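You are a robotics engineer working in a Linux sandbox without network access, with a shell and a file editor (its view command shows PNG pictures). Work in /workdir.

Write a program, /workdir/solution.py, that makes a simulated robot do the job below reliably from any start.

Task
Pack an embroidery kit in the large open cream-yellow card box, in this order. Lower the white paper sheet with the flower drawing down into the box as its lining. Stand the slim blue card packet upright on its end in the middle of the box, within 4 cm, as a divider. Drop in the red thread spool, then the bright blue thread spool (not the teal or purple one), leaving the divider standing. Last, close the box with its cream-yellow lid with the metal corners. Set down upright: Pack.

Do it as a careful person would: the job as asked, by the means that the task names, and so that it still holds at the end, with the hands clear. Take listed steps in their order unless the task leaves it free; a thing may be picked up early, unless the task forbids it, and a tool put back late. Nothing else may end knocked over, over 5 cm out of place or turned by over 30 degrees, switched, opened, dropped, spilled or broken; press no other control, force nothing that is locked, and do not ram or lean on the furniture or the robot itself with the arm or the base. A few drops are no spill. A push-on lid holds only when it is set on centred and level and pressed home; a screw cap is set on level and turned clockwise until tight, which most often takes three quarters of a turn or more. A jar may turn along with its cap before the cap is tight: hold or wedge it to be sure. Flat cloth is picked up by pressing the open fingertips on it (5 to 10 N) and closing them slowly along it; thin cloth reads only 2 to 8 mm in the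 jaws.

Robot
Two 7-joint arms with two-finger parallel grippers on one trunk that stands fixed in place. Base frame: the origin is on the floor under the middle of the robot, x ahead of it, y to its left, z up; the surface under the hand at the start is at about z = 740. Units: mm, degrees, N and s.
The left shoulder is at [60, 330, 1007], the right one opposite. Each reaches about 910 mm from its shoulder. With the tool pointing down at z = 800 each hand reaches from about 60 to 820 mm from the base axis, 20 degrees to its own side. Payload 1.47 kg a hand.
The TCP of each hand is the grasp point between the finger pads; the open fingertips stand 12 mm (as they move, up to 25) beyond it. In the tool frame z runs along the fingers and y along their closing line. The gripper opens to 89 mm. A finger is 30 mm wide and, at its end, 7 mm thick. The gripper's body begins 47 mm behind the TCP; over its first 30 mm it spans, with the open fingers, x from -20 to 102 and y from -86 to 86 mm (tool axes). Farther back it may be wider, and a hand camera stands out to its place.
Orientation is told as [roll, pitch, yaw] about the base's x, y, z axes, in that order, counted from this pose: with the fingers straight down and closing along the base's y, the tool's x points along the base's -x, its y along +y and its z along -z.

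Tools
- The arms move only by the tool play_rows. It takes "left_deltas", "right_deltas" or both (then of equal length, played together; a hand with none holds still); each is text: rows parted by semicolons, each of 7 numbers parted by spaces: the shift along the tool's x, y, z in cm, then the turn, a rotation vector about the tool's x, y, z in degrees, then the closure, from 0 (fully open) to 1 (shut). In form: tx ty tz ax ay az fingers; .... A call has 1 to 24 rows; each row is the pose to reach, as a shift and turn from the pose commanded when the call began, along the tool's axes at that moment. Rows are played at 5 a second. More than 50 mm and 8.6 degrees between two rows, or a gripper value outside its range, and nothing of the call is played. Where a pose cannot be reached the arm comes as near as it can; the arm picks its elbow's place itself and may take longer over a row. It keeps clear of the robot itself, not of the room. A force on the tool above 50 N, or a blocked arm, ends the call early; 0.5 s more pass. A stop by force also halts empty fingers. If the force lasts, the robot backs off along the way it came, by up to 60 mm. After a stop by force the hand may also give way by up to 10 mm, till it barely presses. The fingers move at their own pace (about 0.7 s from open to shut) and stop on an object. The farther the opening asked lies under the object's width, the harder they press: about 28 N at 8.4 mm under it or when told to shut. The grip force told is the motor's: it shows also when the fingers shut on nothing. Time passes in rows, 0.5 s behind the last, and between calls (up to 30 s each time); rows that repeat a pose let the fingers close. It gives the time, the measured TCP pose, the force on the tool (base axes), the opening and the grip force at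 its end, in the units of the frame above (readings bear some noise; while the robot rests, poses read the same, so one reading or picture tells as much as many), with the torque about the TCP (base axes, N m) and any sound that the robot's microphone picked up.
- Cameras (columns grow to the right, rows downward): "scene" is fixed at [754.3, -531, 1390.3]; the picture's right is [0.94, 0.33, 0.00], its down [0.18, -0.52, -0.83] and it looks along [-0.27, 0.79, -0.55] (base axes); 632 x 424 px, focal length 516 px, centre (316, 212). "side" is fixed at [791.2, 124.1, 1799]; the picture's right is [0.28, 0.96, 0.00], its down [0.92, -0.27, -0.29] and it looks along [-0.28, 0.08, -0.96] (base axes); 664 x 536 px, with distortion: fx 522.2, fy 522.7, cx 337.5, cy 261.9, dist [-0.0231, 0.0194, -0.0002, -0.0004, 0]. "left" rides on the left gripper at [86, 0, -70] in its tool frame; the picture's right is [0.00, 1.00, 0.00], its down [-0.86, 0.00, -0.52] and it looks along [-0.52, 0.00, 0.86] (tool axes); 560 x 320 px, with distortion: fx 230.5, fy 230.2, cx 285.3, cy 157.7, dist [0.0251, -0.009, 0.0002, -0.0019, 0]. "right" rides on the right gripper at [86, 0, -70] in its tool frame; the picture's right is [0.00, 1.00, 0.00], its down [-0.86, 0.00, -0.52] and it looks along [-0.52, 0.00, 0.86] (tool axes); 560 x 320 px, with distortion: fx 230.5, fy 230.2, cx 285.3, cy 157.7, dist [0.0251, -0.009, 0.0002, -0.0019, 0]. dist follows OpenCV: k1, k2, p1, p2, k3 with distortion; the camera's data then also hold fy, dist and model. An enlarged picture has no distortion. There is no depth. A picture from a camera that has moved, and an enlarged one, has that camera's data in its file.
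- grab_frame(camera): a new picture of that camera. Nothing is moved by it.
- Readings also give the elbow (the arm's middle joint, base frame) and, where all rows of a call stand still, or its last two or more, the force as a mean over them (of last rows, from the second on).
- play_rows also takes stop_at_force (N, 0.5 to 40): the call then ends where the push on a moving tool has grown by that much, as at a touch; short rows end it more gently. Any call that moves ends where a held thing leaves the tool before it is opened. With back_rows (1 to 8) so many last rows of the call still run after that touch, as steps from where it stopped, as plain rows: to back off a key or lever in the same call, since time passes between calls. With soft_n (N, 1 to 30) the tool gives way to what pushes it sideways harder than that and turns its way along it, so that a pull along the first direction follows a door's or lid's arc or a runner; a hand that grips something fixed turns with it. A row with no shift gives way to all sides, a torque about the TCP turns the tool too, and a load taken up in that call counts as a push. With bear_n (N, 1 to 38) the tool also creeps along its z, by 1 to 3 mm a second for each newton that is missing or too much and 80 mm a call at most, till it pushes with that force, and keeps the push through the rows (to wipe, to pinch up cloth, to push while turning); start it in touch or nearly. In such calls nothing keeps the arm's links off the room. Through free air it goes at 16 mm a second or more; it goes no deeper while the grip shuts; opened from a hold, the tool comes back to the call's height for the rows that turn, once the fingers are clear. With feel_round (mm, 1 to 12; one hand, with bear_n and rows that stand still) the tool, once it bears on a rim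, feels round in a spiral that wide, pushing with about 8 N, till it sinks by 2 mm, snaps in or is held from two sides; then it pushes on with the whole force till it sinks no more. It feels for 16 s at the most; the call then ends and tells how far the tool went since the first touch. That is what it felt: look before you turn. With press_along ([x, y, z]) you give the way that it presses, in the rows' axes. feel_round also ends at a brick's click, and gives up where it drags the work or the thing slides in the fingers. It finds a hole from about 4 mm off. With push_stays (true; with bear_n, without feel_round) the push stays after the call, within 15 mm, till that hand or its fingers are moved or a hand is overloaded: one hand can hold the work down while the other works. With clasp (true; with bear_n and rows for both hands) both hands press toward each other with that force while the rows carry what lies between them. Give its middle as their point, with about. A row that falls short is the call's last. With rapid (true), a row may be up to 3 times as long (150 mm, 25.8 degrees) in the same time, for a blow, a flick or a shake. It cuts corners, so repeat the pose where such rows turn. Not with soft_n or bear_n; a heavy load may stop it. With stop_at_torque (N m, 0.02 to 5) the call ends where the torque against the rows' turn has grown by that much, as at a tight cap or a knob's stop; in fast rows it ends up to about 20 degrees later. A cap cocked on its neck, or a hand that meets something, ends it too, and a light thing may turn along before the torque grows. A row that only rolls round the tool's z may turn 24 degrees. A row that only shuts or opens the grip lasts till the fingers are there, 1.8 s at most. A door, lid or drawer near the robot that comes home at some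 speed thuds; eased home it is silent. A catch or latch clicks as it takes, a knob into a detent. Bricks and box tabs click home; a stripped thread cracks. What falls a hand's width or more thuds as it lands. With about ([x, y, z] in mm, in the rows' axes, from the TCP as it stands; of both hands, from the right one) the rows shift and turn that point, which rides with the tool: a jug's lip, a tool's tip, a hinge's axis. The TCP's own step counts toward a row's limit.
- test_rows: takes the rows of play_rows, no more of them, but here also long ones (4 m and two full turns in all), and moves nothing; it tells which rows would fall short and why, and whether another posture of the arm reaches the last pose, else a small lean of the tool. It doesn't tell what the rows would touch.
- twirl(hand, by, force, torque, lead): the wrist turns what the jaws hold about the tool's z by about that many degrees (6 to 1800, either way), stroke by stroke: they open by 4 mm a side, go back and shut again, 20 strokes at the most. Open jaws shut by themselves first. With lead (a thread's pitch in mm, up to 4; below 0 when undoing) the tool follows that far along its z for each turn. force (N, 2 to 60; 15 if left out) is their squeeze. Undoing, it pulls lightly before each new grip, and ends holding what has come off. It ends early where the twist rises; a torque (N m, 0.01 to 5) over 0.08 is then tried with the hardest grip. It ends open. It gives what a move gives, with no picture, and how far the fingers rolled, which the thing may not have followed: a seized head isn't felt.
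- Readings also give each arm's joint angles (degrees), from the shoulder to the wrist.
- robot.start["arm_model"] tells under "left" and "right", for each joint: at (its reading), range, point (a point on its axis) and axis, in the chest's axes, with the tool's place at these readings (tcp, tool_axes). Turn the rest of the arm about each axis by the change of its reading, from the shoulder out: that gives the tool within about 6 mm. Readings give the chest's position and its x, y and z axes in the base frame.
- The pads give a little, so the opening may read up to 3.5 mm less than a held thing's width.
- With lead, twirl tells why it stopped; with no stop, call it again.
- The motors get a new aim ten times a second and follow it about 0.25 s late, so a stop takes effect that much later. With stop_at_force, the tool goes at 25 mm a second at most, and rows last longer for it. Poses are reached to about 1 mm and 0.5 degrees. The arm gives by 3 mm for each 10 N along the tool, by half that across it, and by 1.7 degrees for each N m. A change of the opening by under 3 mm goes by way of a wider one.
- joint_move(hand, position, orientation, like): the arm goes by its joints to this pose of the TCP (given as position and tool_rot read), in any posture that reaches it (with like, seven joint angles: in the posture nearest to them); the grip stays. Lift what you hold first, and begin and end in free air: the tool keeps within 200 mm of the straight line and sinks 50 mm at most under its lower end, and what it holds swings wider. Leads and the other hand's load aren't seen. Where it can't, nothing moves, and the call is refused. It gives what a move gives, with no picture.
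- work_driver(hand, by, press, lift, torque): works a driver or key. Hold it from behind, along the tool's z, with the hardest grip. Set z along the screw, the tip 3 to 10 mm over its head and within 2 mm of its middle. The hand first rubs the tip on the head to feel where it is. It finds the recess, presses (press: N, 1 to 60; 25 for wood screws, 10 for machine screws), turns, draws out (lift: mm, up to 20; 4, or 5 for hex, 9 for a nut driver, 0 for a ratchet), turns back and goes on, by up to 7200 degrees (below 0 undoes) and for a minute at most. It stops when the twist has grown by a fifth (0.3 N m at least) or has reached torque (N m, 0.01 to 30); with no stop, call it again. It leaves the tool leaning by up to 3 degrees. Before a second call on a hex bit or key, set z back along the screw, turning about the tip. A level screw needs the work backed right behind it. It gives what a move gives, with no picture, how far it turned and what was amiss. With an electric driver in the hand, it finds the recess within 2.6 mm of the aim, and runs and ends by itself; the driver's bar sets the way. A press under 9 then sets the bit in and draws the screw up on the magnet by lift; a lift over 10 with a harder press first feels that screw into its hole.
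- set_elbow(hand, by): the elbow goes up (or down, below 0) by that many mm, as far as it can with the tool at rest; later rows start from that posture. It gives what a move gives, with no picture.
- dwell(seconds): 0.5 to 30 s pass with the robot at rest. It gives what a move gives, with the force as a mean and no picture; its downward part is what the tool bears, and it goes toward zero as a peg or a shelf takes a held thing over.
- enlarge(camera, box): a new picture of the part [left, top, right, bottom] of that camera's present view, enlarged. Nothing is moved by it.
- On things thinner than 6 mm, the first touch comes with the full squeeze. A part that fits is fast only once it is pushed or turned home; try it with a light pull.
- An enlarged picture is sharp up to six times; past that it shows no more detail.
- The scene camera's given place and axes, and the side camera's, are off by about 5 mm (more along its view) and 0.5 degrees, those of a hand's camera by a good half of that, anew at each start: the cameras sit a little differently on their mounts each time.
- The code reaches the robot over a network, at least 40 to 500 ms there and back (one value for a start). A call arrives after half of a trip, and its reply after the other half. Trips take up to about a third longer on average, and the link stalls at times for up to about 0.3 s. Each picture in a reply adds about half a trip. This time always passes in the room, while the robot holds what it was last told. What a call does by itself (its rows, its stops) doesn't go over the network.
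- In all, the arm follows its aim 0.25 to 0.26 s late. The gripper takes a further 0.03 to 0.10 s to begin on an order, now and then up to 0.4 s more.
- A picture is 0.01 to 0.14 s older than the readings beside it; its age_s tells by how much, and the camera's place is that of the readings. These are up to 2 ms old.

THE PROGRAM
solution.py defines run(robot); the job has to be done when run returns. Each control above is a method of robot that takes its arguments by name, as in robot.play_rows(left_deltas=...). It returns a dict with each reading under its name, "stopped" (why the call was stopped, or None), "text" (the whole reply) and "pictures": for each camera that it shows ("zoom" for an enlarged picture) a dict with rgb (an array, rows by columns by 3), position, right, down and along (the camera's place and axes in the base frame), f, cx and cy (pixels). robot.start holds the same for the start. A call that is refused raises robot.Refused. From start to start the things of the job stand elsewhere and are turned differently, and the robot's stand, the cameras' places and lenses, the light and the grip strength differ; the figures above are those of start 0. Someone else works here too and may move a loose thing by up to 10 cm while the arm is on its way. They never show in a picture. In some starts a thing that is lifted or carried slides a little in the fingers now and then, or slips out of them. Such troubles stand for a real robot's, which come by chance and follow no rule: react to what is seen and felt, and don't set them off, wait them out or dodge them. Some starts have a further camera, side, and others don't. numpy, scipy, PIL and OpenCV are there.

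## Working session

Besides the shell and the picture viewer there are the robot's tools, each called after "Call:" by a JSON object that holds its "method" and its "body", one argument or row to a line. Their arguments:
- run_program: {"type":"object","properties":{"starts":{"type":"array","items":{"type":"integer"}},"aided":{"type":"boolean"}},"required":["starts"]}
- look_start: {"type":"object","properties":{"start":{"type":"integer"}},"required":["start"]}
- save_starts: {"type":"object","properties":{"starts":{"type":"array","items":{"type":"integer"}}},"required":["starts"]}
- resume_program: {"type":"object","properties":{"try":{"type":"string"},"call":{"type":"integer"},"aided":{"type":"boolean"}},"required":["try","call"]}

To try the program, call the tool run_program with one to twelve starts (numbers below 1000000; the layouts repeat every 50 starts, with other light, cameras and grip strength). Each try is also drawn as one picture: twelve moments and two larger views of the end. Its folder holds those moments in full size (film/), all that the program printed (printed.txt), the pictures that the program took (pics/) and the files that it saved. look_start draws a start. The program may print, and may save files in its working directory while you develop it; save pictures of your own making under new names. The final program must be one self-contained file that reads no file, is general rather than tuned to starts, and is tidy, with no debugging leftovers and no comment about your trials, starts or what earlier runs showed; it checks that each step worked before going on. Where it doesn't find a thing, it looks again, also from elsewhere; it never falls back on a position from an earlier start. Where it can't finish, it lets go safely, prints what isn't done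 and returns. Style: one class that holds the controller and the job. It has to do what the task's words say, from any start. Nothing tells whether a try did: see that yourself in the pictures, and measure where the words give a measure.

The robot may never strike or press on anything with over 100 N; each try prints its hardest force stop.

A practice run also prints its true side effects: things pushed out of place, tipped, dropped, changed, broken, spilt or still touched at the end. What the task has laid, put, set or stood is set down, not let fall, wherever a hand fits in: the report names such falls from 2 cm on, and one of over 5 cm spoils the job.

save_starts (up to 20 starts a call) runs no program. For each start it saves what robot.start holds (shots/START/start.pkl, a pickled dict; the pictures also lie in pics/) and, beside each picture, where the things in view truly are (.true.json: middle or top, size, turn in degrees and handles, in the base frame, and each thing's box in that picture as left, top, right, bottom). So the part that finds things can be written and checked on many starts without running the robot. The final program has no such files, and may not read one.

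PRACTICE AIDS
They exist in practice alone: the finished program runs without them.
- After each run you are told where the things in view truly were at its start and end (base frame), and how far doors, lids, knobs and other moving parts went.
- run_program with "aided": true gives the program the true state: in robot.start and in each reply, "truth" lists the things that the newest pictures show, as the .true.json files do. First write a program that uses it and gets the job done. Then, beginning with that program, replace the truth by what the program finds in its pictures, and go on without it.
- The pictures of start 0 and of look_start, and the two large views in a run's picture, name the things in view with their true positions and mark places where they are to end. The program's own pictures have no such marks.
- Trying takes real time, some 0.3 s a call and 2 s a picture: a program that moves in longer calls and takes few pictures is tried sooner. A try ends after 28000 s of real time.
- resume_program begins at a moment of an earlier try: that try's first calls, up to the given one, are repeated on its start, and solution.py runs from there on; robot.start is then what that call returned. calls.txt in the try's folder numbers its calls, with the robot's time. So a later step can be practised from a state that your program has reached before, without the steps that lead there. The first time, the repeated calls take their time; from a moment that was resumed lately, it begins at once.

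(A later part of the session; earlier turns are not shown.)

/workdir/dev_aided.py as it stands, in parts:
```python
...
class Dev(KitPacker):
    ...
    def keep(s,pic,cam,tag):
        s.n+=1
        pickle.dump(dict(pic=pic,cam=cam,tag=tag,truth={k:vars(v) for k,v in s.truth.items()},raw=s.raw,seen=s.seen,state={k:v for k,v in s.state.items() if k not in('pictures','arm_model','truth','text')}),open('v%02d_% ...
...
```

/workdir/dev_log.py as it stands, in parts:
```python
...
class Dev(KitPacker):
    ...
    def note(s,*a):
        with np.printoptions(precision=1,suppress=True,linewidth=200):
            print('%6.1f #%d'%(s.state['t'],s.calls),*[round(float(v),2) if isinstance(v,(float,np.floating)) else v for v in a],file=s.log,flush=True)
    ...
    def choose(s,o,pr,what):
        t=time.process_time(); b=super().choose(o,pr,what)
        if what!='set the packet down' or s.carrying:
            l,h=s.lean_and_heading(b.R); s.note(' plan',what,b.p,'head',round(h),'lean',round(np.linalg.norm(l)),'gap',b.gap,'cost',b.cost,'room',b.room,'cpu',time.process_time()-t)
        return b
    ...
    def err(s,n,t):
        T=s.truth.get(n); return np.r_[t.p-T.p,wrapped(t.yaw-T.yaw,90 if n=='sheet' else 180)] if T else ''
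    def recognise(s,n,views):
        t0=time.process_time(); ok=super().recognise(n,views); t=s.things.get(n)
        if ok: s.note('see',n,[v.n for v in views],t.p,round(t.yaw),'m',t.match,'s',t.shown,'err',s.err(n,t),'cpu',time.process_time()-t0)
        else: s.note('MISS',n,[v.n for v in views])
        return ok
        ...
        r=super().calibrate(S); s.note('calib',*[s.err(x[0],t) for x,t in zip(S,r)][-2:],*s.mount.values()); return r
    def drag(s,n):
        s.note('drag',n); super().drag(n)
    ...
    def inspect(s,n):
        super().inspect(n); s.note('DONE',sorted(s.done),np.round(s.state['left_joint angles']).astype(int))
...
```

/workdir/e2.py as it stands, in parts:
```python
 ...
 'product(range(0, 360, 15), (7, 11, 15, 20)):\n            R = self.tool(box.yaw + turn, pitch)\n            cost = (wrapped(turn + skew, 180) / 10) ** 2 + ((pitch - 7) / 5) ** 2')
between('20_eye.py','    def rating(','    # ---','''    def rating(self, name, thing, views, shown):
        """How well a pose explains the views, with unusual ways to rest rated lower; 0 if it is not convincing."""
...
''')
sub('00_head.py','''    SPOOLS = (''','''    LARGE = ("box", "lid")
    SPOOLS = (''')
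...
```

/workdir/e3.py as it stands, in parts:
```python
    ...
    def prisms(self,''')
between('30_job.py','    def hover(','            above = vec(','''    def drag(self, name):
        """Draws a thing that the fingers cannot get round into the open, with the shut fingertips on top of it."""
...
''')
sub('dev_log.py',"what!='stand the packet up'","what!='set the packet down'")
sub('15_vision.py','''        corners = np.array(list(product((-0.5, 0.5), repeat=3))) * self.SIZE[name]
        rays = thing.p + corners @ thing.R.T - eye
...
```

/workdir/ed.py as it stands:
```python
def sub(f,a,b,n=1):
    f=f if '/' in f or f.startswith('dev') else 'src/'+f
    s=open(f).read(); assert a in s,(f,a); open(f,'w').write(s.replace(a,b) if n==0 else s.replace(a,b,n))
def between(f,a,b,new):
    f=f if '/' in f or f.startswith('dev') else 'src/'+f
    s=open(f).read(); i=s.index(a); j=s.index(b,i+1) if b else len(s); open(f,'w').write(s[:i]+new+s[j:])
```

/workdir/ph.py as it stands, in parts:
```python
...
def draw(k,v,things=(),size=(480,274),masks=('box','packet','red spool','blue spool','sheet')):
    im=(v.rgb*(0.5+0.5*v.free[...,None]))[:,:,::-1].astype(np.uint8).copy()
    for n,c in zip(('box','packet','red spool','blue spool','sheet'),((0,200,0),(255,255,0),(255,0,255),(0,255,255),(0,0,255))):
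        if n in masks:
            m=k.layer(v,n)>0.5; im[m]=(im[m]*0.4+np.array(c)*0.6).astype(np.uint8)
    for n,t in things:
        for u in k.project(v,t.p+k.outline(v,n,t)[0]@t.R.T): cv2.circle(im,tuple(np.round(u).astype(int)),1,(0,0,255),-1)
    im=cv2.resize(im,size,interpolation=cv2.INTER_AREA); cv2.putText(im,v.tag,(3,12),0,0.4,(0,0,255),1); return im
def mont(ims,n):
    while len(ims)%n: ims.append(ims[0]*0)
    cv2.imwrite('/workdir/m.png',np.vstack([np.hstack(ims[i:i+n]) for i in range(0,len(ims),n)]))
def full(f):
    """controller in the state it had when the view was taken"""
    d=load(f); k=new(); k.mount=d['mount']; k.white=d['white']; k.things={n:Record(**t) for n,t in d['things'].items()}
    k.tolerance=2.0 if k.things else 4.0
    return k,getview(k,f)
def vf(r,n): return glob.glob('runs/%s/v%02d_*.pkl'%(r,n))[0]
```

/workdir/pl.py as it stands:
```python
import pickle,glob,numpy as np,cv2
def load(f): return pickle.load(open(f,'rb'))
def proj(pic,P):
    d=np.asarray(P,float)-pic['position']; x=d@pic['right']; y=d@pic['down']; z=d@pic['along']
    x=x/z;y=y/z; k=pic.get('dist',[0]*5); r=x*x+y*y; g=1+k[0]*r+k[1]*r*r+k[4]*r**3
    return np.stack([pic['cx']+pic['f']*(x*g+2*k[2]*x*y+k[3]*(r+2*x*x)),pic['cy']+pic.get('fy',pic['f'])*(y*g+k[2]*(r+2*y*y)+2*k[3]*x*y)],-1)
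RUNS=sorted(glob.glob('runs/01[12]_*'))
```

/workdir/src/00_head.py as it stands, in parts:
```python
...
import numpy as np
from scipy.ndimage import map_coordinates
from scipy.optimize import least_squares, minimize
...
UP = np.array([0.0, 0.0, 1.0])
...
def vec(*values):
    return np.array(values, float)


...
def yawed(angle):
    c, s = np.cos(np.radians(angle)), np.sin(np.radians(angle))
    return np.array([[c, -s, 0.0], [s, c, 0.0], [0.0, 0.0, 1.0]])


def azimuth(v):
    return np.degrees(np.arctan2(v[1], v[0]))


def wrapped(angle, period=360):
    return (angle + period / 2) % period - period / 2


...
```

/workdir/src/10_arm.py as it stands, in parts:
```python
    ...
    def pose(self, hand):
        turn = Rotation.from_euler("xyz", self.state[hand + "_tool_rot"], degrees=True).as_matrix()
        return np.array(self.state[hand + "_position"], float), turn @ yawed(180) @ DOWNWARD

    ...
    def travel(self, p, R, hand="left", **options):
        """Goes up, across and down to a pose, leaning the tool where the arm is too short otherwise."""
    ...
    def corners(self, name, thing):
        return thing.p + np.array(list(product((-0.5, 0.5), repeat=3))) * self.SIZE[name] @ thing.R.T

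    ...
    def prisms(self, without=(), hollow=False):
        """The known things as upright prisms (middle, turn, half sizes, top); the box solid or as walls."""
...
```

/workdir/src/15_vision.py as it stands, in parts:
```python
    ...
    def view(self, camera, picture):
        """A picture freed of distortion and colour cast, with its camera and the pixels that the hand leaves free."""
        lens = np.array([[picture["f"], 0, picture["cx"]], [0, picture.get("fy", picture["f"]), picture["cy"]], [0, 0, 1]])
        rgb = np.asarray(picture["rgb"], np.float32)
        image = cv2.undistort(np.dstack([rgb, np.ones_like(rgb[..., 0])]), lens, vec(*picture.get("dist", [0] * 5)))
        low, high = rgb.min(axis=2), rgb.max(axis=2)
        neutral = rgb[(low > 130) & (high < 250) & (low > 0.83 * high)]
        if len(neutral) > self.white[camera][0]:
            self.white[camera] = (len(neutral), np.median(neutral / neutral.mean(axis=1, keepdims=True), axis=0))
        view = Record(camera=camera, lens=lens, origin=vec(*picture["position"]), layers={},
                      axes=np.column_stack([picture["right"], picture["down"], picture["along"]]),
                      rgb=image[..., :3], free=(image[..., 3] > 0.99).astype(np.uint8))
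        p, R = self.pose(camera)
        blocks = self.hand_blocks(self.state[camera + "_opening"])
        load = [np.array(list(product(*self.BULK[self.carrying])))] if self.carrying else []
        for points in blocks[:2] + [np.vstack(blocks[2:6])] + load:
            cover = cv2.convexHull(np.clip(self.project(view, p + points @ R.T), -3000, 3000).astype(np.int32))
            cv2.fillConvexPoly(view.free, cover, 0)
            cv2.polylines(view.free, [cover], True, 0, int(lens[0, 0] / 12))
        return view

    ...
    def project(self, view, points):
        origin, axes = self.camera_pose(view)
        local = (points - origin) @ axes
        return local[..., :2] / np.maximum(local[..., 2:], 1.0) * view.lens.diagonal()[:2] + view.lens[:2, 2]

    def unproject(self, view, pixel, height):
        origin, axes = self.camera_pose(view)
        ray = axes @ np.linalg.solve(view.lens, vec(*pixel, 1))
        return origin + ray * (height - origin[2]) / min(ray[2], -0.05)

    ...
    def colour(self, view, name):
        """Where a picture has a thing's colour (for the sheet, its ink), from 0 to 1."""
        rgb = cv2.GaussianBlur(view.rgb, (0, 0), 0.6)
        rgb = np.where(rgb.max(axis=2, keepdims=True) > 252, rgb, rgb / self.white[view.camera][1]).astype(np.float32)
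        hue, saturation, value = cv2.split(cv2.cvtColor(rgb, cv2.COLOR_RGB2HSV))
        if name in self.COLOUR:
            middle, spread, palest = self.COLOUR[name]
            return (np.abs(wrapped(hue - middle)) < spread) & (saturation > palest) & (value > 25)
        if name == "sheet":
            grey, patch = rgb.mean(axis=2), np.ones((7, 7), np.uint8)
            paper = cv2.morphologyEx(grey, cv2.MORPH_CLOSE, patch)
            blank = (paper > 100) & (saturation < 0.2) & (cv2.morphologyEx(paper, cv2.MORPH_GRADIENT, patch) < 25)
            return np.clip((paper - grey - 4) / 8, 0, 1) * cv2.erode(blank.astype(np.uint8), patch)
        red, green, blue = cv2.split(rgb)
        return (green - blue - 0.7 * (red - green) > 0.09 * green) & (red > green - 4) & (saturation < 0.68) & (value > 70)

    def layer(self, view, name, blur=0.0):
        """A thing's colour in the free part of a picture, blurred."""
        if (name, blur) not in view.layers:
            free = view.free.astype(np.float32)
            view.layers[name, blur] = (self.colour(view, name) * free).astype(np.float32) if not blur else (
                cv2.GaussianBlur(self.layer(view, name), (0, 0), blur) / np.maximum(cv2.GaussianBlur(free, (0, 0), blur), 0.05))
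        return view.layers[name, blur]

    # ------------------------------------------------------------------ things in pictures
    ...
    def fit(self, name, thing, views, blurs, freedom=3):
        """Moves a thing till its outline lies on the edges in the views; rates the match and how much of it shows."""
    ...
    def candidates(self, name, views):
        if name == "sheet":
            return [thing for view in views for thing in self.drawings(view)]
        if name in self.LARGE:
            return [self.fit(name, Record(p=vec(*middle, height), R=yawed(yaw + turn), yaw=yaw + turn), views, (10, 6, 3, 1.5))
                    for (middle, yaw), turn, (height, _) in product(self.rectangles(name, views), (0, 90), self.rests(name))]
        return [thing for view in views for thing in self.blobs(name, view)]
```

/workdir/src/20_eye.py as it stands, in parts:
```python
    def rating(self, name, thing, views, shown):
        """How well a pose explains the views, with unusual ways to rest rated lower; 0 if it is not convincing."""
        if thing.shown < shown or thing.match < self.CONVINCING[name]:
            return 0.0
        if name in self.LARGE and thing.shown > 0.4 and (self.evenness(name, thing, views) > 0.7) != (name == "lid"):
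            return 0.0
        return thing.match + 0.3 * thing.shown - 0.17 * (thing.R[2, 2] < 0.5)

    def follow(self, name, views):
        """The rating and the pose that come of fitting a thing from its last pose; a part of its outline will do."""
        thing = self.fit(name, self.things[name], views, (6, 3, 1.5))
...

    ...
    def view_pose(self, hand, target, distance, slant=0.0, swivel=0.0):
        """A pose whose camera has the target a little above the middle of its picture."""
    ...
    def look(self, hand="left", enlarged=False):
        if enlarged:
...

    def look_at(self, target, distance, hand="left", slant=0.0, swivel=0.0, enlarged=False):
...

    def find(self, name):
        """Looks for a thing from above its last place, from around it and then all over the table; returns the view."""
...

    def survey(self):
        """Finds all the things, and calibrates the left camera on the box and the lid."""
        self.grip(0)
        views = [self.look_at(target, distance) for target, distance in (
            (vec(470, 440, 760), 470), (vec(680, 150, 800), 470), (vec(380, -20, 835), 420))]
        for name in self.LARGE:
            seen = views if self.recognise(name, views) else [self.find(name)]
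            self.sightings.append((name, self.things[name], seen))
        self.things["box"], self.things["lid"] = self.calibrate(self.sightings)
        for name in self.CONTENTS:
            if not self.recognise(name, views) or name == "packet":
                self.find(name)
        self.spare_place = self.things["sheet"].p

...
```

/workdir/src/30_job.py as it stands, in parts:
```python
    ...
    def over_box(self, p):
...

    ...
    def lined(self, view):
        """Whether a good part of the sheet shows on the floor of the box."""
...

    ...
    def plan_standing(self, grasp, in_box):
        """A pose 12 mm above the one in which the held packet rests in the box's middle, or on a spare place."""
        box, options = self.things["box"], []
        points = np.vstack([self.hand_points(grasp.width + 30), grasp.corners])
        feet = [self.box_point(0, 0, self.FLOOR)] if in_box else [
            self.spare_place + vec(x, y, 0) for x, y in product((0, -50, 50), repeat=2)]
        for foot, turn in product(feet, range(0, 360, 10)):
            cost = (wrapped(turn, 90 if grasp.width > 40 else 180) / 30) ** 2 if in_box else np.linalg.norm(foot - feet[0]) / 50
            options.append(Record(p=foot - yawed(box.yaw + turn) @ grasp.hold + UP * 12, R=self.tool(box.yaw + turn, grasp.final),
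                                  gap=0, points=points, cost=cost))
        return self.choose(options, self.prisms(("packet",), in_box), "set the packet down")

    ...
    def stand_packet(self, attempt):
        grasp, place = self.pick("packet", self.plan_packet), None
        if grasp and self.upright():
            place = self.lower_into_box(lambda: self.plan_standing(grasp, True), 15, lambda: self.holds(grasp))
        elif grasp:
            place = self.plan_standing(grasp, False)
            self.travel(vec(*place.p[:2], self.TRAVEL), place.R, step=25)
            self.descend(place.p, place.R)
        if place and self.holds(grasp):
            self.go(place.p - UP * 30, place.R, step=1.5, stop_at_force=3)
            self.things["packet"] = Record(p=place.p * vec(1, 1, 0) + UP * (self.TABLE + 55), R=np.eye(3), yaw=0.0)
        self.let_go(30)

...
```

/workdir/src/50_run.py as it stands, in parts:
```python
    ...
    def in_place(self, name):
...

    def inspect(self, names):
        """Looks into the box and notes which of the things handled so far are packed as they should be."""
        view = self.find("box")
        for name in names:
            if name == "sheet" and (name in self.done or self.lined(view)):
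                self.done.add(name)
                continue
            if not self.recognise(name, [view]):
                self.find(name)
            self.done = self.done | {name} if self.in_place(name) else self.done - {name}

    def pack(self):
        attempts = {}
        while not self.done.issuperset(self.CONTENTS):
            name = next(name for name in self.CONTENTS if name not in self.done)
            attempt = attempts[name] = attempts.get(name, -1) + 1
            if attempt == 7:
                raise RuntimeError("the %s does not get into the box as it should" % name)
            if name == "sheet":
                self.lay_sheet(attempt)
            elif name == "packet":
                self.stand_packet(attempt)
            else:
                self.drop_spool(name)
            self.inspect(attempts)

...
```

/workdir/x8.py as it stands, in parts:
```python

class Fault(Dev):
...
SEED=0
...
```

```bash
cd /workdir; cat > q8.py <<'E'
from ph import *
ims=[]
for r,n in (('035_start37',10),('035_start37',17),('035_start37',18),('035_start34',10)):
    k,v=full(vf(r,n)); T=v.truth['packet']; print(r,n,'truth',T.p,T.yaw,T.tilt)
    C=k.candidates('packet',[v])
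    for t in C: print('   ',t.p,round(t.yaw),'up',np.round(t.R[2]),'m %.2f s %.2f'%(t.match,t.shown))
    ra,t=k.follow('packet',[v]); print('  follow',t.p,round(t.yaw),'m %.2f s %.2f'%(t.match,t.shown))
    u=k.project(v,T.p).astype(int); b=max(C,key=lambda t:t.match)
    for masks,th in (((),[]),(('packet',),[('packet',b)])):
        im=draw(k,v,th,size=(560,320),masks=masks); im=cv2.copyMakeBorder(im,60,60,60,60,0)[u[1]:u[1]+120,u[0]:u[0]+120]
        ims.append(cv2.resize(im,(300,300),interpolation=cv2.INTER_CUBIC))
mont(ims,4)
E
python q8.py
```

```text
035_start37 10 truth [590. 150. 799.] -117.0 0
    [871.1 505.1 795. ] 28 up [0. 0. 1.] m 0.28 s 0.98
    [887.  522.2 750. ] 26 up [0. 1. 0.] m 0.44 s 0.98
    [893.4 550.2 762. ] 11 up [-1.  0.  0.] m 0.47 s 0.82
    [842.  141.3 795. ] 88 up [0. 0. 1.] m 0.55 s 0.38
    [854.5 186.  750. ] 0 up [0. 1. 0.] m 0.83 s 0.58
    [842.4 184.1 762. ] 90 up [-1.  0.  0.] m 0.68 s 0.74
    [886.7 416.5 795. ] 207 up [0. 0. 1.] m 0.41 s 0.62
    [889.  408.1 750. ] 0 up [0. 1. 0.] m 0.23 s 0.79
    [874.1 412.6 762. ] 54 up [-1.  0.  0.] m 0.20 s 0.97
    [586.5 149.5 799. ] 53 up [0. 0. 1.] m 0.62 s 1.00
    [565.5 151.  754. ] 151 up [0. 1. 0.] m 0.18 s 1.00
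    [578.1 148.3 766. ] 62 up [-1.  0.  0.] m 0.32 s 1.00
  follow [534.3 474.8 795. ] -59 m 0.00 s 0.00
035_start37 17 truth [590. 150. 799.] -117.0 0
    [589.1 150.7 799. ] 246 up [0. 0. 1.] m 0.62 s 1.00
    [584.6 109.3 754. ] 152 up [0. 1. 0.] m 0.43 s 1.00
    [578.  116.7 766. ] 68 up [-1.  0.  0.] m 0.51 s 1.00
  follow [534.3 474.8 795. ] -59 m 0.00 s 0.10
035_start37 18 truth [590. 150. 799.] -117.0 0
    [830.3 171.8 795. ] -7 up [0. 0. 1.] m 0.15 s 0.61
    [856.6 182.  750. ] -1 up [0. 1. 0.] m 0.63 s 0.61
    [844.2 168.1 762. ] 89 up [-1.  0.  0.] m 0.62 s 0.63
    [586.9 157.3 799. ] 79 up [0. 0. 1.] m 0.43 s 0.84
    [583.4 212.4 754. ] -25 up [0. 1. 0.] m 0.48 s 0.53
    [575.  211.9 766. ] 74 up [-1.  0.  0.] m 0.59 s 0.51
  follow [534.3 474.8 795. ] -59 m 0.00 s 0.23
035_start34 10 truth [663. 185. 766.] 131.0 90
    [842.5 215.1 795. ] 91 up [0. 0. 1.] m 0.44 s 0.74
    [855.2 188.7 750. ] 0 up [0. 1. 0.] m 0.71 s 0.77
    [843.2 186.7 762. ] 91 up [-1.  0.  0.] m 0.57 s 0.95
    [867.5 490.4 795. ] 120 up [0. 0. 1.] m 0.31 s 1.00
    [890.1 528.1 750. ] 40 up [0. 1. 0.] m 0.47 s 1.00
    [883.2 517.6 762. ] -39 up [-1.  0.  0.] m 0.45 s 1.00
    [886.5 421.  795. ] 210 up [0. 0. 1.] m 0.36 s 0.78
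    [894.1 436.7 750. ] 119 up [0. 1. 0.] m 0.21 s 0.84
    [877.9 423.5 762. ] 66 up [-1.  0.  0.] m 0.24 s 1.00
    [644.2 176.9 799. ] 30 up [0. 0. 1.] m 0.75 s 1.00
    [664.1 187.9 754. ] 134 up [0. 1. 0.] m 0.27 s 1.00
    [664.  187.8 766. ] 28 up [-1.  0.  0.] m 0.87 s 1.00
  follow [437.  659.5 795. ] 5 m 0.00 s 0.35
```

View /workdir/m.png

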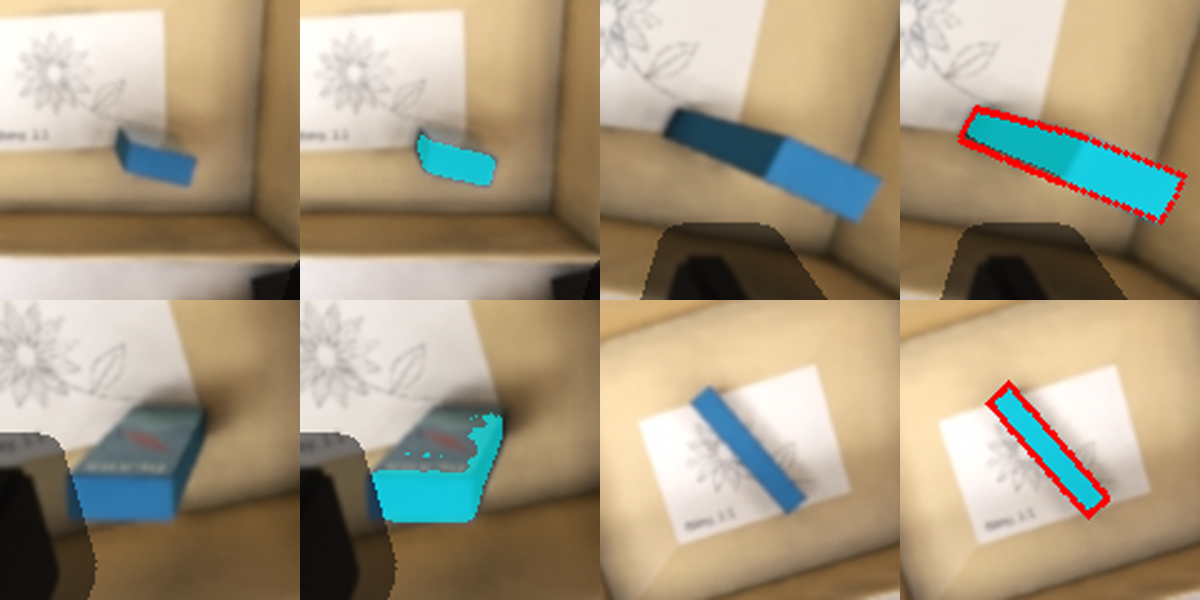

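```bash
cd /workdir; ls runs | sed 's/_start.*//' | sort -u | tail -12 | tr '\n' ' '; cat > q9.py <<'E'
from ph import *
P=[];N=[];PT=[];NT=[]; keep=[]
for r in sorted(glob.glob('runs/02[5-9]_*')+glob.glob('runs/03[05]_*')):
    for f in sorted(glob.glob(r+'/v*_left.pkl')):
        d=load(f)
        if d.get('carrying') or 'box' not in d['things'] or 'packet' not in d['truth'] or d['pic']['f']>300: continue
        if d['truth']['packet']['tilt']>3 or d['truth']['lid']['p'][2]>845: continue
        k,v=full(f); T=v.truth['packet']
        if T.p[2]>805: continue
        u=k.project(v,k.corners('packet',T))
        if u.min()<0 or u[:,0].max()>560 or u[:,1].max()>320: continue
        m=np.zeros((320,560),np.uint8); cv2.fillConvexPoly(m,cv2.convexHull(np.round(u).astype(np.int32)),1)
        if (m*v.free).sum()<0.95*m.sum(): continue
        rgb=cv2.GaussianBlur(v.rgb,(0,0),0.6)/k.white['left'][1]
        inn=cv2.erode(m,np.ones((5,5)))>0; out=(cv2.dilate(m,np.ones((25,25)))>0)&(cv2.dilate(m,np.ones((7,7)))==0)&(v.free>0)
        inbox=k.over_box(T.p); cur=k.layer(v,'packet')>0.5
        (P if inbox else PT).append(rgb[inn&~cur]); (N if inbox else NT).append(rgb[out&~cur]); keep.append((f,inbox,cur[inn].mean()))
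pickle.dump((P,N,PT,NT,keep),open('q9.pkl','wb'))
for b in (True,False):
    c=np.array([x[2] for x in keep if x[1]==b]); print(b,len(c),np.percentile(c,[0,2,5,10,25,50])*100)
for n,A in zip('P N PT NT'.split(),(P,N,PT,NT)):
    A=np.vstack(A); q=[1,5,25,50,75,95,99]
    print(n,len(A),'B/R',np.percentile(A[:,2]/(A[:,0]+1),q)*100,'G/R',np.percentile(A[:,1]/(A[:,0]+1),q)*100,'V',np.percentile(A.max(1),q))
E
python q9.py
```

```text
024 025 026 027 028 029 030 031 032 033 034 035 True 157 [ 55.8  59.6  68.9  78.5  87.2 100. ]
False 123 [ 0.  10.1 47.  77.1 88.9 97.4]
P 16582 B/R [ 47.5  59.7  80.4 102.3 115.6 123.4 125.2] G/R [ 54.7  64.6  88.5 105.9 114.6 120.8 123.7] V [ 45.1  66.3  99.5 116.3 133.1 183.6 200.4]
N 303210 B/R [ 46.5  52.2  64.2  92.2  95.1  97.5 103. ] G/R [ 77.8  82.   88.3  97.3  98.6 100.  104.7] V [ 95.8 138.  185.5 208.7 226.8 245.1 254.7]
PT 17397 B/R [ 63.7  87.6  95.8  99.9 113.9 125.6 176.8] G/R [ 49.2  84.4  97.7  99.6 106.1 113.5 130.4] V [ 69.7  88.1 128.7 164.8 185.  204.9 231.5]
NT 297912 B/R [ 66.9  86.9  98.6 100.4 102.6 106.  112.6] G/R [ 84.3  94.   98.7  99.8 101.2 103.2 109. ] V [ 76.8 108.1 169.7 203.1 228.9 255.7 261.5]
```

```bash
cd /workdir; cat > q10.py <<'E'
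import pickle,numpy as np
P,N,PT,NT,keep=pickle.load(open('q9.pkl','rb'))
def sat(A): return 1-A.min(1)/(A.max(1)+1e-3)
for name,f in (('g>r,v<175',lambda A:(A[:,1]>A[:,0])&(A.max(1)<175)),('g>.97r,v<160',lambda A:(A[:,1]>.97*A[:,0])&(A.max(1)<160)),
  ('g>1.03r',lambda A:(A[:,1]>1.03*A[:,0])),('g>1.05r',lambda A:(A[:,1]>1.05*A[:,0])),('g>1.07r',lambda A:(A[:,1]>1.07*A[:,0])),
  ('lin1',lambda A:A[:,1]+15>1.12*A[:,0]),('lin2',lambda A:A[:,1]+20>1.18*A[:,0]),('lin3',lambda A:A[:,1]+25>1.25*A[:,0]),('lin4',lambda A:A[:,1]+15>1.16*A[:,0])):
    g=lambda A:(f(A)&(sat(A)<0.25))
    w=sorted(g(A).mean() for A in N if len(A)); wt=sorted(g(A).mean() for A in NT if len(A))
    print(name,'P %.2f N %.4f worst'%(g(np.vstack(P)).mean(),g(np.vstack(N)).mean()),np.round(w[-3:],2),'| PT %.2f NT %.4f'%(g(np.vstack(PT)).mean(),g(np.vstack(NT)).mean()),np.round(wt[-3:],2))
E
python q10.py
```

```text
g>r,v<175 P 0.62 N 0.0009 worst [0.01 0.01 0.02] | PT 0.24 NT 0.0861 [0.58 0.61 0.62]
g>.97r,v<160 P 0.63 N 0.0102 worst [0.21 0.27 0.53] | PT 0.30 NT 0.1274 [0.66 0.83 0.95]
g>1.03r P 0.58 N 0.0130 worst [0.17 0.26 0.42] | PT 0.32 NT 0.0989 [0.67 0.74 0.81]
g>1.05r P 0.54 N 0.0057 worst [0.05 0.22 0.38] | PT 0.26 NT 0.0129 [0.27 0.37 0.56]
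g>1.07r P 0.49 N 0.0035 worst [0.02 0.18 0.33] | PT 0.21 NT 0.0044 [0.03 0.16 0.22]
lin1 P 0.64 N 0.0050 worst [0.04 0.2  0.37] | PT 0.39 NT 0.0652 [0.38 0.52 0.54]
lin2 P 0.62 N 0.0014 worst [0.02 0.03 0.03] | PT 0.32 NT 0.0304 [0.21 0.23 0.23]
lin3 P 0.58 N 0.0009 worst [0.01 0.01 0.03] | PT 0.23 NT 0.0177 [0.14 0.14 0.15]
lin4 P 0.59 N 0.0008 worst [0.01 0.01 0.02] | PT 0.27 NT 0.0087 [0.08 0.09 0.09]
```

```bash
cd /workdir; python - <<'E'
from ed import *
sub('15_vision.py','''            cover = cv2.convexHull(np.clip(self.project(view, p + points @ R.T), -3000, 3000).astype(np.int32))
''','''            cover = self.silhouette(view, p + points @ R.T)
''')
sub('15_vision.py','''    def unproject(''','''    def silhouette(self, view, points):
        return cv2.convexHull(np.clip(self.project(view, points), -3000, 3000).astype(np.int32))

    def unproject(''')
between('15_vision.py','        if name in self.COLOUR:','        if name == "sheet":\n            grey','''        red, green, blue = cv2.split(rgb)
        if name in self.COLOUR:
            middle, spread, palest = self.COLOUR[name]
            coloured = (np.abs(wrapped(hue - middle)) < spread) & (saturation > palest) & (value > 25)
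            if name == "packet" and "box" in self.things:
                # The warm light inside the box turns the packet's printed face grey.
                opening = self.silhouette(view, self.corners("box", self.things["box"])[1::2])
                inside = cv2.fillConvexPoly(np.zeros_like(view.free), opening, 1) > 0
                coloured |= inside & (green + 15 > 1.16 * red) & (saturation < 0.25)
            return coloured
''')
sub('15_vision.py','''        red, green, blue = cv2.split(rgb)
        return (green - blue''','''        return (green - blue''')
sub('15_vision.py','''with unusual ways to rest rated lower; 0 if it is not convincing."""''','''less so if the thing would have tipped; 0 if it is not convincing."""''')
sub('15_vision.py','''        return thing.match + 0.3 * thing.shown - 0.17 * (thing.R[2, 2] < 0.5)''','''        tipped = abs(thing.R[2] @ (self.things[name].R[2] if name in self.things else UP)) < 0.5
        return thing.match + 0.3 * thing.shown - 0.17 * tipped''')
sub('20_eye.py','''    def survey(self):''','''    def cross_check(self, name, view):
        """Looks at a small thing from a second side, and takes the pose that fits both views best."""
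        seen = self.things[name]
        views = [view, self.look_at(seen.p, 340, slant=18, swivel=-55 if view.swivel > 0 else 55)]
        poses = [thing for thing in self.candidates(name, views) + [seen] if np.linalg.norm(thing.p - seen.p) < 90]
        self.things[name] = max((self.fit(name, thing, views, (4, 2, 1.2)) for thing in poses), key=lambda thing: thing.match)

    def survey(self):''')
E
sed -n '/def rating/,/^    # ---/p' src/20_eye.py src/15_vision.py | head -30; grep -n "def rating\|def cross_check\|def survey" src/*
```

```text
    def rating(self, name, thing, views, shown):
        """How well a pose explains the views, with unusual ways to rest rated lower; 0 if it is not convincing."""
        if thing.shown < shown or thing.match < self.CONVINCING[name]:
            return 0.0
        if name in self.LARGE and thing.shown > 0.4 and (self.evenness(name, thing, views) > 0.7) != (name == "lid"):
            return 0.0
        return thing.match + 0.3 * thing.shown - 0.17 * (thing.R[2, 2] < 0.5)

    def follow(self, name, views):
        """The rating and the pose that come of fitting a thing from its last pose; a part of its outline will do."""
        thing = self.fit(name, self.things[name], views, (6, 3, 1.5))
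        return self.rating(name, thing, views, 0.15 if name in self.LARGE else 0.55), thing

    def recognise(self, name, views):
        """Takes a thing's pose from some views; tells whether it was seen in them."""
        rated = [self.follow(name, views) if name in self.things and name != "sheet" else (0.0, None)]
        if name not in self.LARGE or not rated[0][0]:
            rated += [(self.rating(name, thing, views, 0.45 if name in self.LARGE else 0.8), thing)
                      for thing in self.candidates(name, views)]
        rating, thing = max(rated, key=lambda pair: pair[0])
        if rating:
            self.things[name] = thing
        return rating > 0

    # ------------------------------------------------------------------ looking
src/20_eye.py:2:    def rating(self, name, thing, views, shown):
src/20_eye.py:60:    def survey(self):Traceback (most recent call last):
  File "<stdin>", line 22, in <module>
  File "/workdir/ed.py", line 3, in sub
    s=open(f).read(); assert a in s,(f,a); open(f,'w').write(s.replace(a,b) if n==0 else s.replace(a,b,n))
                             ^^^^^^
AssertionError: ('src/15_vision.py', 'with unusual ways to rest rated lower; 0 if it is not convincing."""')
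```

```bash
cd /workdir; python - <<'E'
from ed import *
sub('20_eye.py','''with unusual ways to rest rated lower; 0 if it is not convincing."""''','''less so if the thing would have tipped; 0 if it is not convincing."""''')
sub('20_eye.py','''        return thing.match + 0.3 * thing.shown - 0.17 * (thing.R[2, 2] < 0.5)''','''        tipped = abs(thing.R[2] @ (self.things[name].R[2] if name in self.things else UP)) < 0.5
        return thing.match + 0.3 * thing.shown - 0.17 * tipped''')
sub('20_eye.py','''    def survey(self):''','''    def cross_check(self, name, view):
        """Looks at a small thing from a second side, and takes the pose that fits both views best."""
        seen = self.things[name]
        self.travel(*max((self.view_pose("left", seen.p, 340, 18, swivel) for swivel in (-55, 55)),
                         key=lambda pose: np.linalg.norm(pose[0] - view.origin)))
        views = [view, self.look()]
        poses = [thing for thing in self.candidates(name, views) + [seen] if np.linalg.norm(thing.p - seen.p) < 90]
        self.things[name] = max((self.fit(name, thing, views, (4, 2, 1.2)) for thing in poses), key=lambda thing: thing.match)

    def survey(self):''')
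between('50_run.py','    def inspect(self, names):','    def pack(self):','''    def inspect(self, names):
        """Looks into the box and notes which of the things handled so far are packed as they should be."""
        inside = self.find("box")
        for name in names:
            if name == "sheet" and (name in self.done or self.lined(inside)):
                self.done.add(name)
                continue
            expected = self.things[name].p
            view = inside if self.recognise(name, [inside]) else self.find(name)
            if name == "packet" and not (self.in_place(name) and np.linalg.norm(self.things[name].p - expected) < 20):
                self.cross_check(name, view)
            self.done = self.done | {name} if self.in_place(name) else self.done - {name}

''')
sub('30_job.py','''                                  gap=0, points=points, cost=cost))
        return self.choose(options, self.prisms(("packet",), in_box)''','''                                  gap=0, points=points, cost=cost, foot=foot))
        return self.choose(options, self.prisms(("packet",), in_box)''')
sub('30_job.py','''            self.things["packet"] = Record(p=place.p * vec(1, 1, 0) + UP * (self.TABLE + 55), R=np.eye(3), yaw=0.0)''',
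'''            yaw = azimuth(place.R[:, 0]) + 90 * (grasp.width > 40)
            self.things["packet"] = Record(p=place.foot + UP * self.SIZE["packet"][2] / 2, R=yawed(yaw), yaw=yaw)''')
sub('dev_log.py','''    def drag(s,n):''','''    def cross_check(s,n,v):
        super().cross_check(n,v); t=s.things[n]; s.note('see',n,'[cross]',t.p,round(t.yaw),'m',t.match,'s',t.shown,'err',s.err(n,t))
    def drag(s,n):''')
E
cat > q11.py <<'E'
from ph import *
P,N,PT,NT,keep=pickle.load(open('q9.pkl','rb')); out=[]
for f,inbox,c in keep:
    if not inbox: continue
    k,v=full(f); T=v.truth['packet']; t=Record(p=T.p+vec(3,-3,0),R=yawed(T.yaw),yaw=T.yaw)
    a=k.fit('packet',t,[v],(6,3,1.5))
    box=k.things.pop('box'); v.layers={}; b=k.fit('packet',t,[v],(6,3,1.5))
    out.append((a.match,b.match,np.linalg.norm((a.p-T.p)[:2]),np.linalg.norm((b.p-T.p)[:2]),f))
A=np.array([o[:4] for o in out]); print(np.percentile(A*[100,100,1,1],[0,2,5,10,50,90,100],axis=0))
for o in sorted(out)[:8]: print(np.round(np.array(o[:4])*[100,100,1,1]),o[4])
E
python q11.py
```

```text
[[37.5 34.6  0.4  0.1]
 [62.2 43.1  0.6  0.5]
 [70.5 49.3  0.7  0.7]
 [76.  60.7  1.   0.9]
 [81.1 86.9  1.9  2. ]
 [84.8 88.8  3.2  4.2]
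 [89.5 89.9 56.1 58.8]]
[38. 47. 21. 42.] runs/035_start33/v11_x_left.pkl
[51. 35.  2.  4.] runs/030_start29/v22_x_left.pkl
[59. 45.  1.  1.] runs/035_start33/v19_x_left.pkl
[62. 38.  2. 12.] runs/035_start37/v19_x_left.pkl
[64. 48.  3.  5.] runs/025_start17/v21_x_left.pkl
[68. 53.  1.  2.] runs/035_start33/v10_x_left.pkl
[70. 61.  3.  4.] runs/035_start33/v25_x_left.pkl
[70. 89.  3.  3.] runs/030_start24/v20_x_left.pkl
```

```bash
cd /workdir; cp src/15_vision.py /tmp/v0.py
python - <<'E'
from ed import *
sub('15_vision.py','''                coloured |= inside & (green + 15 > 1.16 * red) & (saturation < 0.25)''','''                coloured |= binary_opening(inside & (green + 15 > 1.16 * red) & (saturation < 0.25), np.ones((2, 2)))''')
sub('00_head.py','import map_coordinates','import binary_opening, map_coordinates')
E
python q11.py; sed -i 's/np.ones((2, 2)))/np.ones((3, 3)))/' src/15_vision.py; python q11.py; cp /tmp/v0.py src/15_vision.py;  sed -i 's/(green + 15 > 1.16 \* red) \& (saturation < 0.25)/(green + 15 > 1.16 * red) \& (saturation < 0.25) \& (value < 140)/' src/15_vision.py; python q11.py; cp /tmp/v0.py src/15_vision.py
```

```text
[[50.1 34.6  0.2  0.1]
 [60.  43.1  0.6  0.5]
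 [63.2 49.3  0.9  0.7]
 [71.2 60.7  1.   0.9]
 [86.8 86.9  2.   2. ]
 [89.  88.8  3.4  4.2]
 [89.9 89.9 58.5 58.8]]
[50. 35.  2.  4.] runs/030_start29/v22_x_left.pkl
[52. 45.  3.  1.] runs/035_start33/v19_x_left.pkl
[57. 38.  1. 12.] runs/035_start37/v19_x_left.pkl
[60. 47. 56. 42.] runs/035_start33/v11_x_left.pkl
[61. 61.  4.  4.] runs/035_start33/v25_x_left.pkl
[62. 48.  4.  5.] runs/025_start17/v21_x_left.pkl
[62. 60.  1.  1.] runs/030_start21/v24_x_left.pkl
[63. 50.  2.  2.] runs/030_start21/v22_x_left.pkl
[[48.6 34.6  0.1  0.1]
 [59.  43.1  0.4  0.5]
 [62.1 49.3  0.7  0.7]
 [69.9 60.7  0.9  0.9]
 [86.9 86.9  2.   2. ]
 [88.8 88.8  3.8  4.2]
 [89.9 89.9 58.8 58.8]]
[49. 35.  2.  4.] runs/030_start29/v22_x_left.pkl
[53. 45.  4.  1.] runs/035_start33/v19_x_left.pkl
[53. 38.  2. 12.] runs/035_start37/v19_x_left.pkl
[59. 47. 57. 42.] runs/035_start33/v11_x_left.pkl
[60. 60.  1.  1.] runs/030_start21/v24_x_left.pkl
[60. 48.  5.  5.] runs/025_start17/v21_x_left.pkl
[61. 61.  4.  4.] runs/035_start33/v25_x_left.pkl
[62. 62.  1.  1.] runs/035_start37/v17_x_left.pkl
[[38.9 34.6  0.4  0.1]
 [57.9 43.1  0.7  0.5]
 [71.5 49.3  0.8  0.7]
 [75.6 60.7  0.9  0.9]
 [86.8 86.9  1.9  2. ]
 [88.8 88.8  3.3  4.2]
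 [90.4 89.9 56.3 58.8]]
[39. 47. 19. 42.] runs/035_start33/v11_x_left.pkl
[42. 35.  2.  4.] runs/030_start29/v22_x_left.pkl
[52. 48.  5.  5.] runs/025_start17/v21_x_left.pkl
[58. 45.  1.  1.] runs/035_start33/v19_x_left.pkl
[58. 38.  1. 12.] runs/035_start37/v19_x_left.pkl
[68. 50.  2.  2.] runs/030_start21/v22_x_left.pkl
[68. 53.  1.  2.] runs/035_start33/v10_x_left.pkl
[69. 61.  3.  4.] runs/035_start33/v25_x_left.pkl
```

```bash
cd /workdir; python - <<'E'
from ed import *
sub('15_vision.py','(green + 15 > 1.16 * red) & (saturation < 0.25)','(green + 15 > 1.16 * red) & (saturation < 0.25) & (value < 150)')
sub('00_head.py','import binary_opening, map_coordinates','import map_coordinates')
E
cat src/*.py dev_log.py x8.py > solution.py; python -c "import solution"
```

```text
(no output)
```

Call:
{"method": "run_program", "body": {
  "starts": [24,38,34,37,26,30],
  "aided": true
}}

```text
start 24: the program ran to its end; ended at 380 s after 158 calls; force stops 0; side effects: none; picture: runs/036_start24/film.png
truly, at the start (base frame, mm): pattern sheet middle [430.0, 250.0, 740.0]; cream storage box middle [690.0, 170.0, 802.0], turned 0.0 degrees; bead pack middle [519.0, 483.0, 795.0], turned -117.0 degrees; cream storage box top [690.0, 170.0, 744.0], turned 0.0 degrees; thread spool middle [400.0, 400.0, 755.0], turned -105.0 degrees; thread spool middle [400.0, 480.0, 755.0], turned -105.0 degrees; cream storage box lid middle [380.0, -50.0, 835.0], turned 0.0 degrees; archive box lid middle [380.0, -50.0, 806.0], turned 0.0 degrees; archive box middle [380.0, -50.0, 778.0], turned 0.0 degrees
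truly, at the end (base frame, mm): pattern sheet middle [671.0, 166.0, 756.0]; cream storage box middle [689.0, 170.0, 802.0], turned 0.0 degrees; bead pack middle [692.0, 170.0, 800.0], turned 176.0 degrees; cream storage box top [689.0, 170.0, 744.0], turned 0.0 degrees; thread spool middle [400.0, 400.0, 755.0], turned -105.0 degrees; thread spool middle [400.0, 480.0, 755.0], turned -105.0 degrees; cream storage box lid middle [380.0, -50.0, 835.0], turned 0.0 degrees; lint roller middle [560.0, 660.0, 766.0], turned -85.0 degrees
truly, parts that move: teal iron dial turns from 0 (shut) to 270 (open) degrees: 0 at the start, 0 to 0 on the way, 0 at the end
landed [ 14. -34. -45.] tilt 93

start 38: the program ran to its end; ended at 330 s after 156 calls; force stops 0; side effects: none; picture: runs/036_start38/film.png
truly, at the start (base frame, mm): pattern sheet middle [480.0, 250.0, 740.0]; cream storage box middle [740.0, 170.0, 802.0], turned 0.0 degrees; bead pack middle [584.0, 254.0, 795.0], turned 164.0 degrees; cream storage box top [740.0, 170.0, 744.0], turned 0.0 degrees; thread spool middle [450.0, 400.0, 755.0], turned -105.0 degrees; thread spool middle [450.0, 480.0, 755.0], turned -105.0 degrees; cream storage box lid middle [430.0, -50.0, 835.0], turned 0.0 degrees; archive box lid middle [430.0, -50.0, 806.0], turned 0.0 degrees; archive box middle [430.0, -50.0, 778.0], turned 0.0 degrees
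truly, at the end (base frame, mm): pattern sheet middle [735.0, 166.0, 744.0]; cream storage box middle [740.0, 170.0, 802.0], turned 0.0 degrees; bead pack middle [741.0, 169.0, 799.0], turned -180.0 degrees; cream storage box top [740.0, 170.0, 744.0], turned 0.0 degrees; thread spool middle [450.0, 400.0, 755.0], turned -105.0 degrees; thread spool middle [450.0, 480.0, 755.0], turned -105.0 degrees; cream storage box lid middle [430.0, -50.0, 835.0], turned 0.0 degrees; lint roller middle [610.0, 660.0, 766.0], turned -85.0 degrees
truly, parts that move: teal iron dial turns from 0 (shut) to 270 (open) degrees: 0 at the start, 0 to 0 on the way, 0 at the end
landed [ 43.  16. -48.] tilt 90

start 34: the program ran to its end; ended at 390 s after 184 calls; force stops 0; side effects: none; picture: runs/036_start34/film.png
truly, at the start (base frame, mm): pattern sheet middle [380.0, 300.0, 740.0]; cream storage box middle [666.0, 186.0, 802.0], turned -176.0 degrees; bead pack middle [438.0, 657.0, 795.0], turned 4.0 degrees; cream storage box top [666.0, 186.0, 744.0], turned -176.0 degrees; thread spool middle [350.0, 450.0, 755.0], turned -105.0 degrees; thread spool middle [350.0, 530.0, 755.0], turned -105.0 degrees; cream storage box lid middle [330.0, 0.0, 835.0], turned 0.0 degrees; archive box lid middle [330.0, 0.0, 806.0], turned 0.0 degrees; archive box middle [330.0, 0.0, 778.0], turned 0.0 degrees
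truly, at the end (base frame, mm): pattern sheet middle [660.0, 189.0, 746.0]; cream storage box middle [666.0, 186.0, 802.0], turned -176.0 degrees; bead pack middle [525.0, 246.0, 795.0], turned 101.0 degrees; cream storage box top [666.0, 186.0, 744.0], turned -176.0 degrees; thread spool middle [350.0, 450.0, 755.0], turned -105.0 degrees; thread spool middle [350.0, 530.0, 755.0], turned -105.0 degrees; cream storage box lid middle [330.0, 0.0, 835.0], turned 0.0 degrees; thread spool middle [870.0, 300.0, 768.0], turned -90.0 degrees; thread spool middle [890.0, 355.0, 768.0], turned -90.0 degrees; bobbin middle [825.0, 355.0, 746.0], turned -90.0 degrees; thread spool middle [875.0, 410.0, 768.0], turned -90.0 degrees; bobbin middle [815.0, 400.0, 746.0], turned -90.0 degrees; thread spool middle [945.0, 330.0, 768.0], turned -90.0 degrees; teal iron dial middle [896.0, 102.0, 830.0], turned to 0.0 degrees (shut 0.0, open 270.0); teal iron middle [896.0, 102.0, 824.0], turned 82.0 degrees; coat button middle [868.0, 497.0, 746.0], turned -90.0 degrees
truly, parts that move: teal iron dial turns from 0 (shut) to 270 (open) degrees: 0 at the start, 0 to 0 on the way, 0 at the end
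landed [  3.   5. -36.] tilt 90
Stopped: the hand has no room to get at the packet. Not done: packet, lid.

start 37: the program ran to its end; ended at 214 s after 90 calls; force stops 0; side effects: none; picture: runs/036_start37/film.png
truly, at the start (base frame, mm): pattern sheet middle [380.0, 300.0, 740.0]; cream storage box middle [655.0, 189.0, 802.0], turned 166.0 degrees; bead pack middle [533.0, 474.0, 795.0], turned 121.0 degrees; cream storage box top [655.0, 189.0, 744.0], turned 166.0 degrees; thread spool middle [350.0, 450.0, 755.0], turned -105.0 degrees; thread spool middle [350.0, 530.0, 755.0], turned -105.0 degrees; cream storage box lid middle [330.0, 0.0, 835.0], turned 0.0 degrees; archive box lid middle [330.0, 0.0, 806.0], turned 0.0 degrees; archive box middle [330.0, 0.0, 778.0], turned 0.0 degrees; lint roller middle [510.0, 710.0, 766.0], turned -85.0 degrees
truly, at the end (base frame, mm): pattern sheet middle [649.0, 192.0, 744.0]; cream storage box middle [655.0, 189.0, 802.0], turned 166.0 degrees; bead pack middle [657.0, 191.0, 799.0], turned 167.0 degrees; cream storage box top [655.0, 189.0, 744.0], turned 166.0 degrees; thread spool middle [350.0, 450.0, 755.0], turned -105.0 degrees; thread spool middle [350.0, 530.0, 755.0], turned -105.0 degrees; cream storage box lid middle [330.0, 0.0, 835.0], turned 0.0 degrees; copier power key middle [670.0, -675.0, 880.0], slid to -0.0 (shut 0.0, open 2.0); copy key middle [670.0, -710.0, 880.0], slid to -0.0 (shut 0.0, open 2.0); lint roller middle [510.0, 710.0, 766.0], turned -85.0 degrees
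truly, parts that move: copier power key slides from 0 (shut) to 2 (open) mm: -0 at the start, -0 to -0 on the way, -0 at the end; copy key slides from 0 (shut) to 2 (open) mm: -0 at the start, -0 to -0 on the way, -0 at the end; teal iron dial turns from 0 (shut) to 270 (open) degrees: 0 at the start, 0 to 0 on the way, 0 at the end
landed [50. 55. -3.] tilt 0

start 26: the program ran to its end; ended at 284 s after 125 calls; force stops 0; side effects: bead pack tipped; picture: runs/036_start26/film.png
truly, at the start (base frame, mm): pattern sheet middle [480.0, 250.0, 740.0]; cream storage box middle [740.0, 170.0, 802.0], turned 0.0 degrees; bead pack middle [415.0, 545.0, 795.0], turned 114.0 degrees; cream storage box top [740.0, 170.0, 744.0], turned 0.0 degrees; thread spool middle [450.0, 400.0, 755.0], turned -105.0 degrees; thread spool middle [450.0, 480.0, 755.0], turned -105.0 degrees; cream storage box lid middle [430.0, -50.0, 835.0], turned 0.0 degrees; archive box lid middle [430.0, -50.0, 806.0], turned 0.0 degrees; archive box middle [430.0, -50.0, 778.0], turned 0.0 degrees; lint roller middle [610.0, 660.0, 766.0], turned -85.0 degrees; sponge middle [700.0, 610.0, 756.0]
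truly, at the end (base frame, mm): pattern sheet middle [736.0, 158.0, 744.0]; cream storage box middle [740.0, 170.0, 802.0], turned 0.0 degrees; bead pack middle [740.0, 169.0, 799.0], turned 180.0 degrees; cream storage box top [740.0, 170.0, 744.0], turned 0.0 degrees; thread spool middle [450.0, 400.0, 755.0], turned -105.0 degrees; thread spool middle [450.0, 480.0, 755.0], turned -105.0 degrees; cream storage box lid middle [430.0, -50.0, 835.0], turned 0.0 degrees; lint roller middle [610.0, 660.0, 766.0], turned -85.0 degrees
truly, parts that move: teal iron dial turns from 0 (shut) to 270 (open) degrees: 0 at the start, 0 to 0 on the way, 0 at the end
landed [  6.   3. -36.] tilt 90

start 30: the program ran to its end; ended at 601 s after 254 calls; force stops 0; side effects: none; picture: runs/036_start30/film.png
truly, at the start (base frame, mm): pattern sheet middle [430.0, 200.0, 740.0]; cream storage box middle [690.0, 120.0, 802.0], turned 0.0 degrees; bead pack middle [545.0, 195.0, 795.0], turned 89.0 degrees; cream storage box top [690.0, 120.0, 744.0], turned 0.0 degrees; thread spool middle [400.0, 350.0, 755.0], turned -105.0 degrees; thread spool middle [400.0, 430.0, 755.0], turned -105.0 degrees; cream storage box lid middle [380.0, -100.0, 835.0], turned 0.0 degrees; archive box lid middle [380.0, -100.0, 806.0], turned 0.0 degrees; archive box middle [380.0, -100.0, 778.0], turned 0.0 degrees
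truly, at the end (base frame, mm): pattern sheet middle [705.0, 49.0, 756.0]; cream storage box middle [690.0, 120.0, 802.0], turned 0.0 degrees; bead pack middle [692.0, 117.0, 799.0], turned 0.0 degrees; cream storage box top [690.0, 120.0, 744.0], turned 0.0 degrees; thread spool middle [400.0, 350.0, 755.0], turned -105.0 degrees; thread spool middle [400.0, 430.0, 755.0], turned -105.0 degrees; cream storage box lid middle [380.0, -100.0, 835.0], turned 0.0 degrees; lint roller middle [560.0, 610.0, 766.0], turned -85.0 degrees; sponge middle [650.0, 560.0, 756.0]
truly, parts that move: teal iron dial turns from 0 (shut) to 270 (open) degrees: 0 at the start, 0 to 0 on the way, 0 at the end
landed [  2. 116. -48.] tilt 90
```

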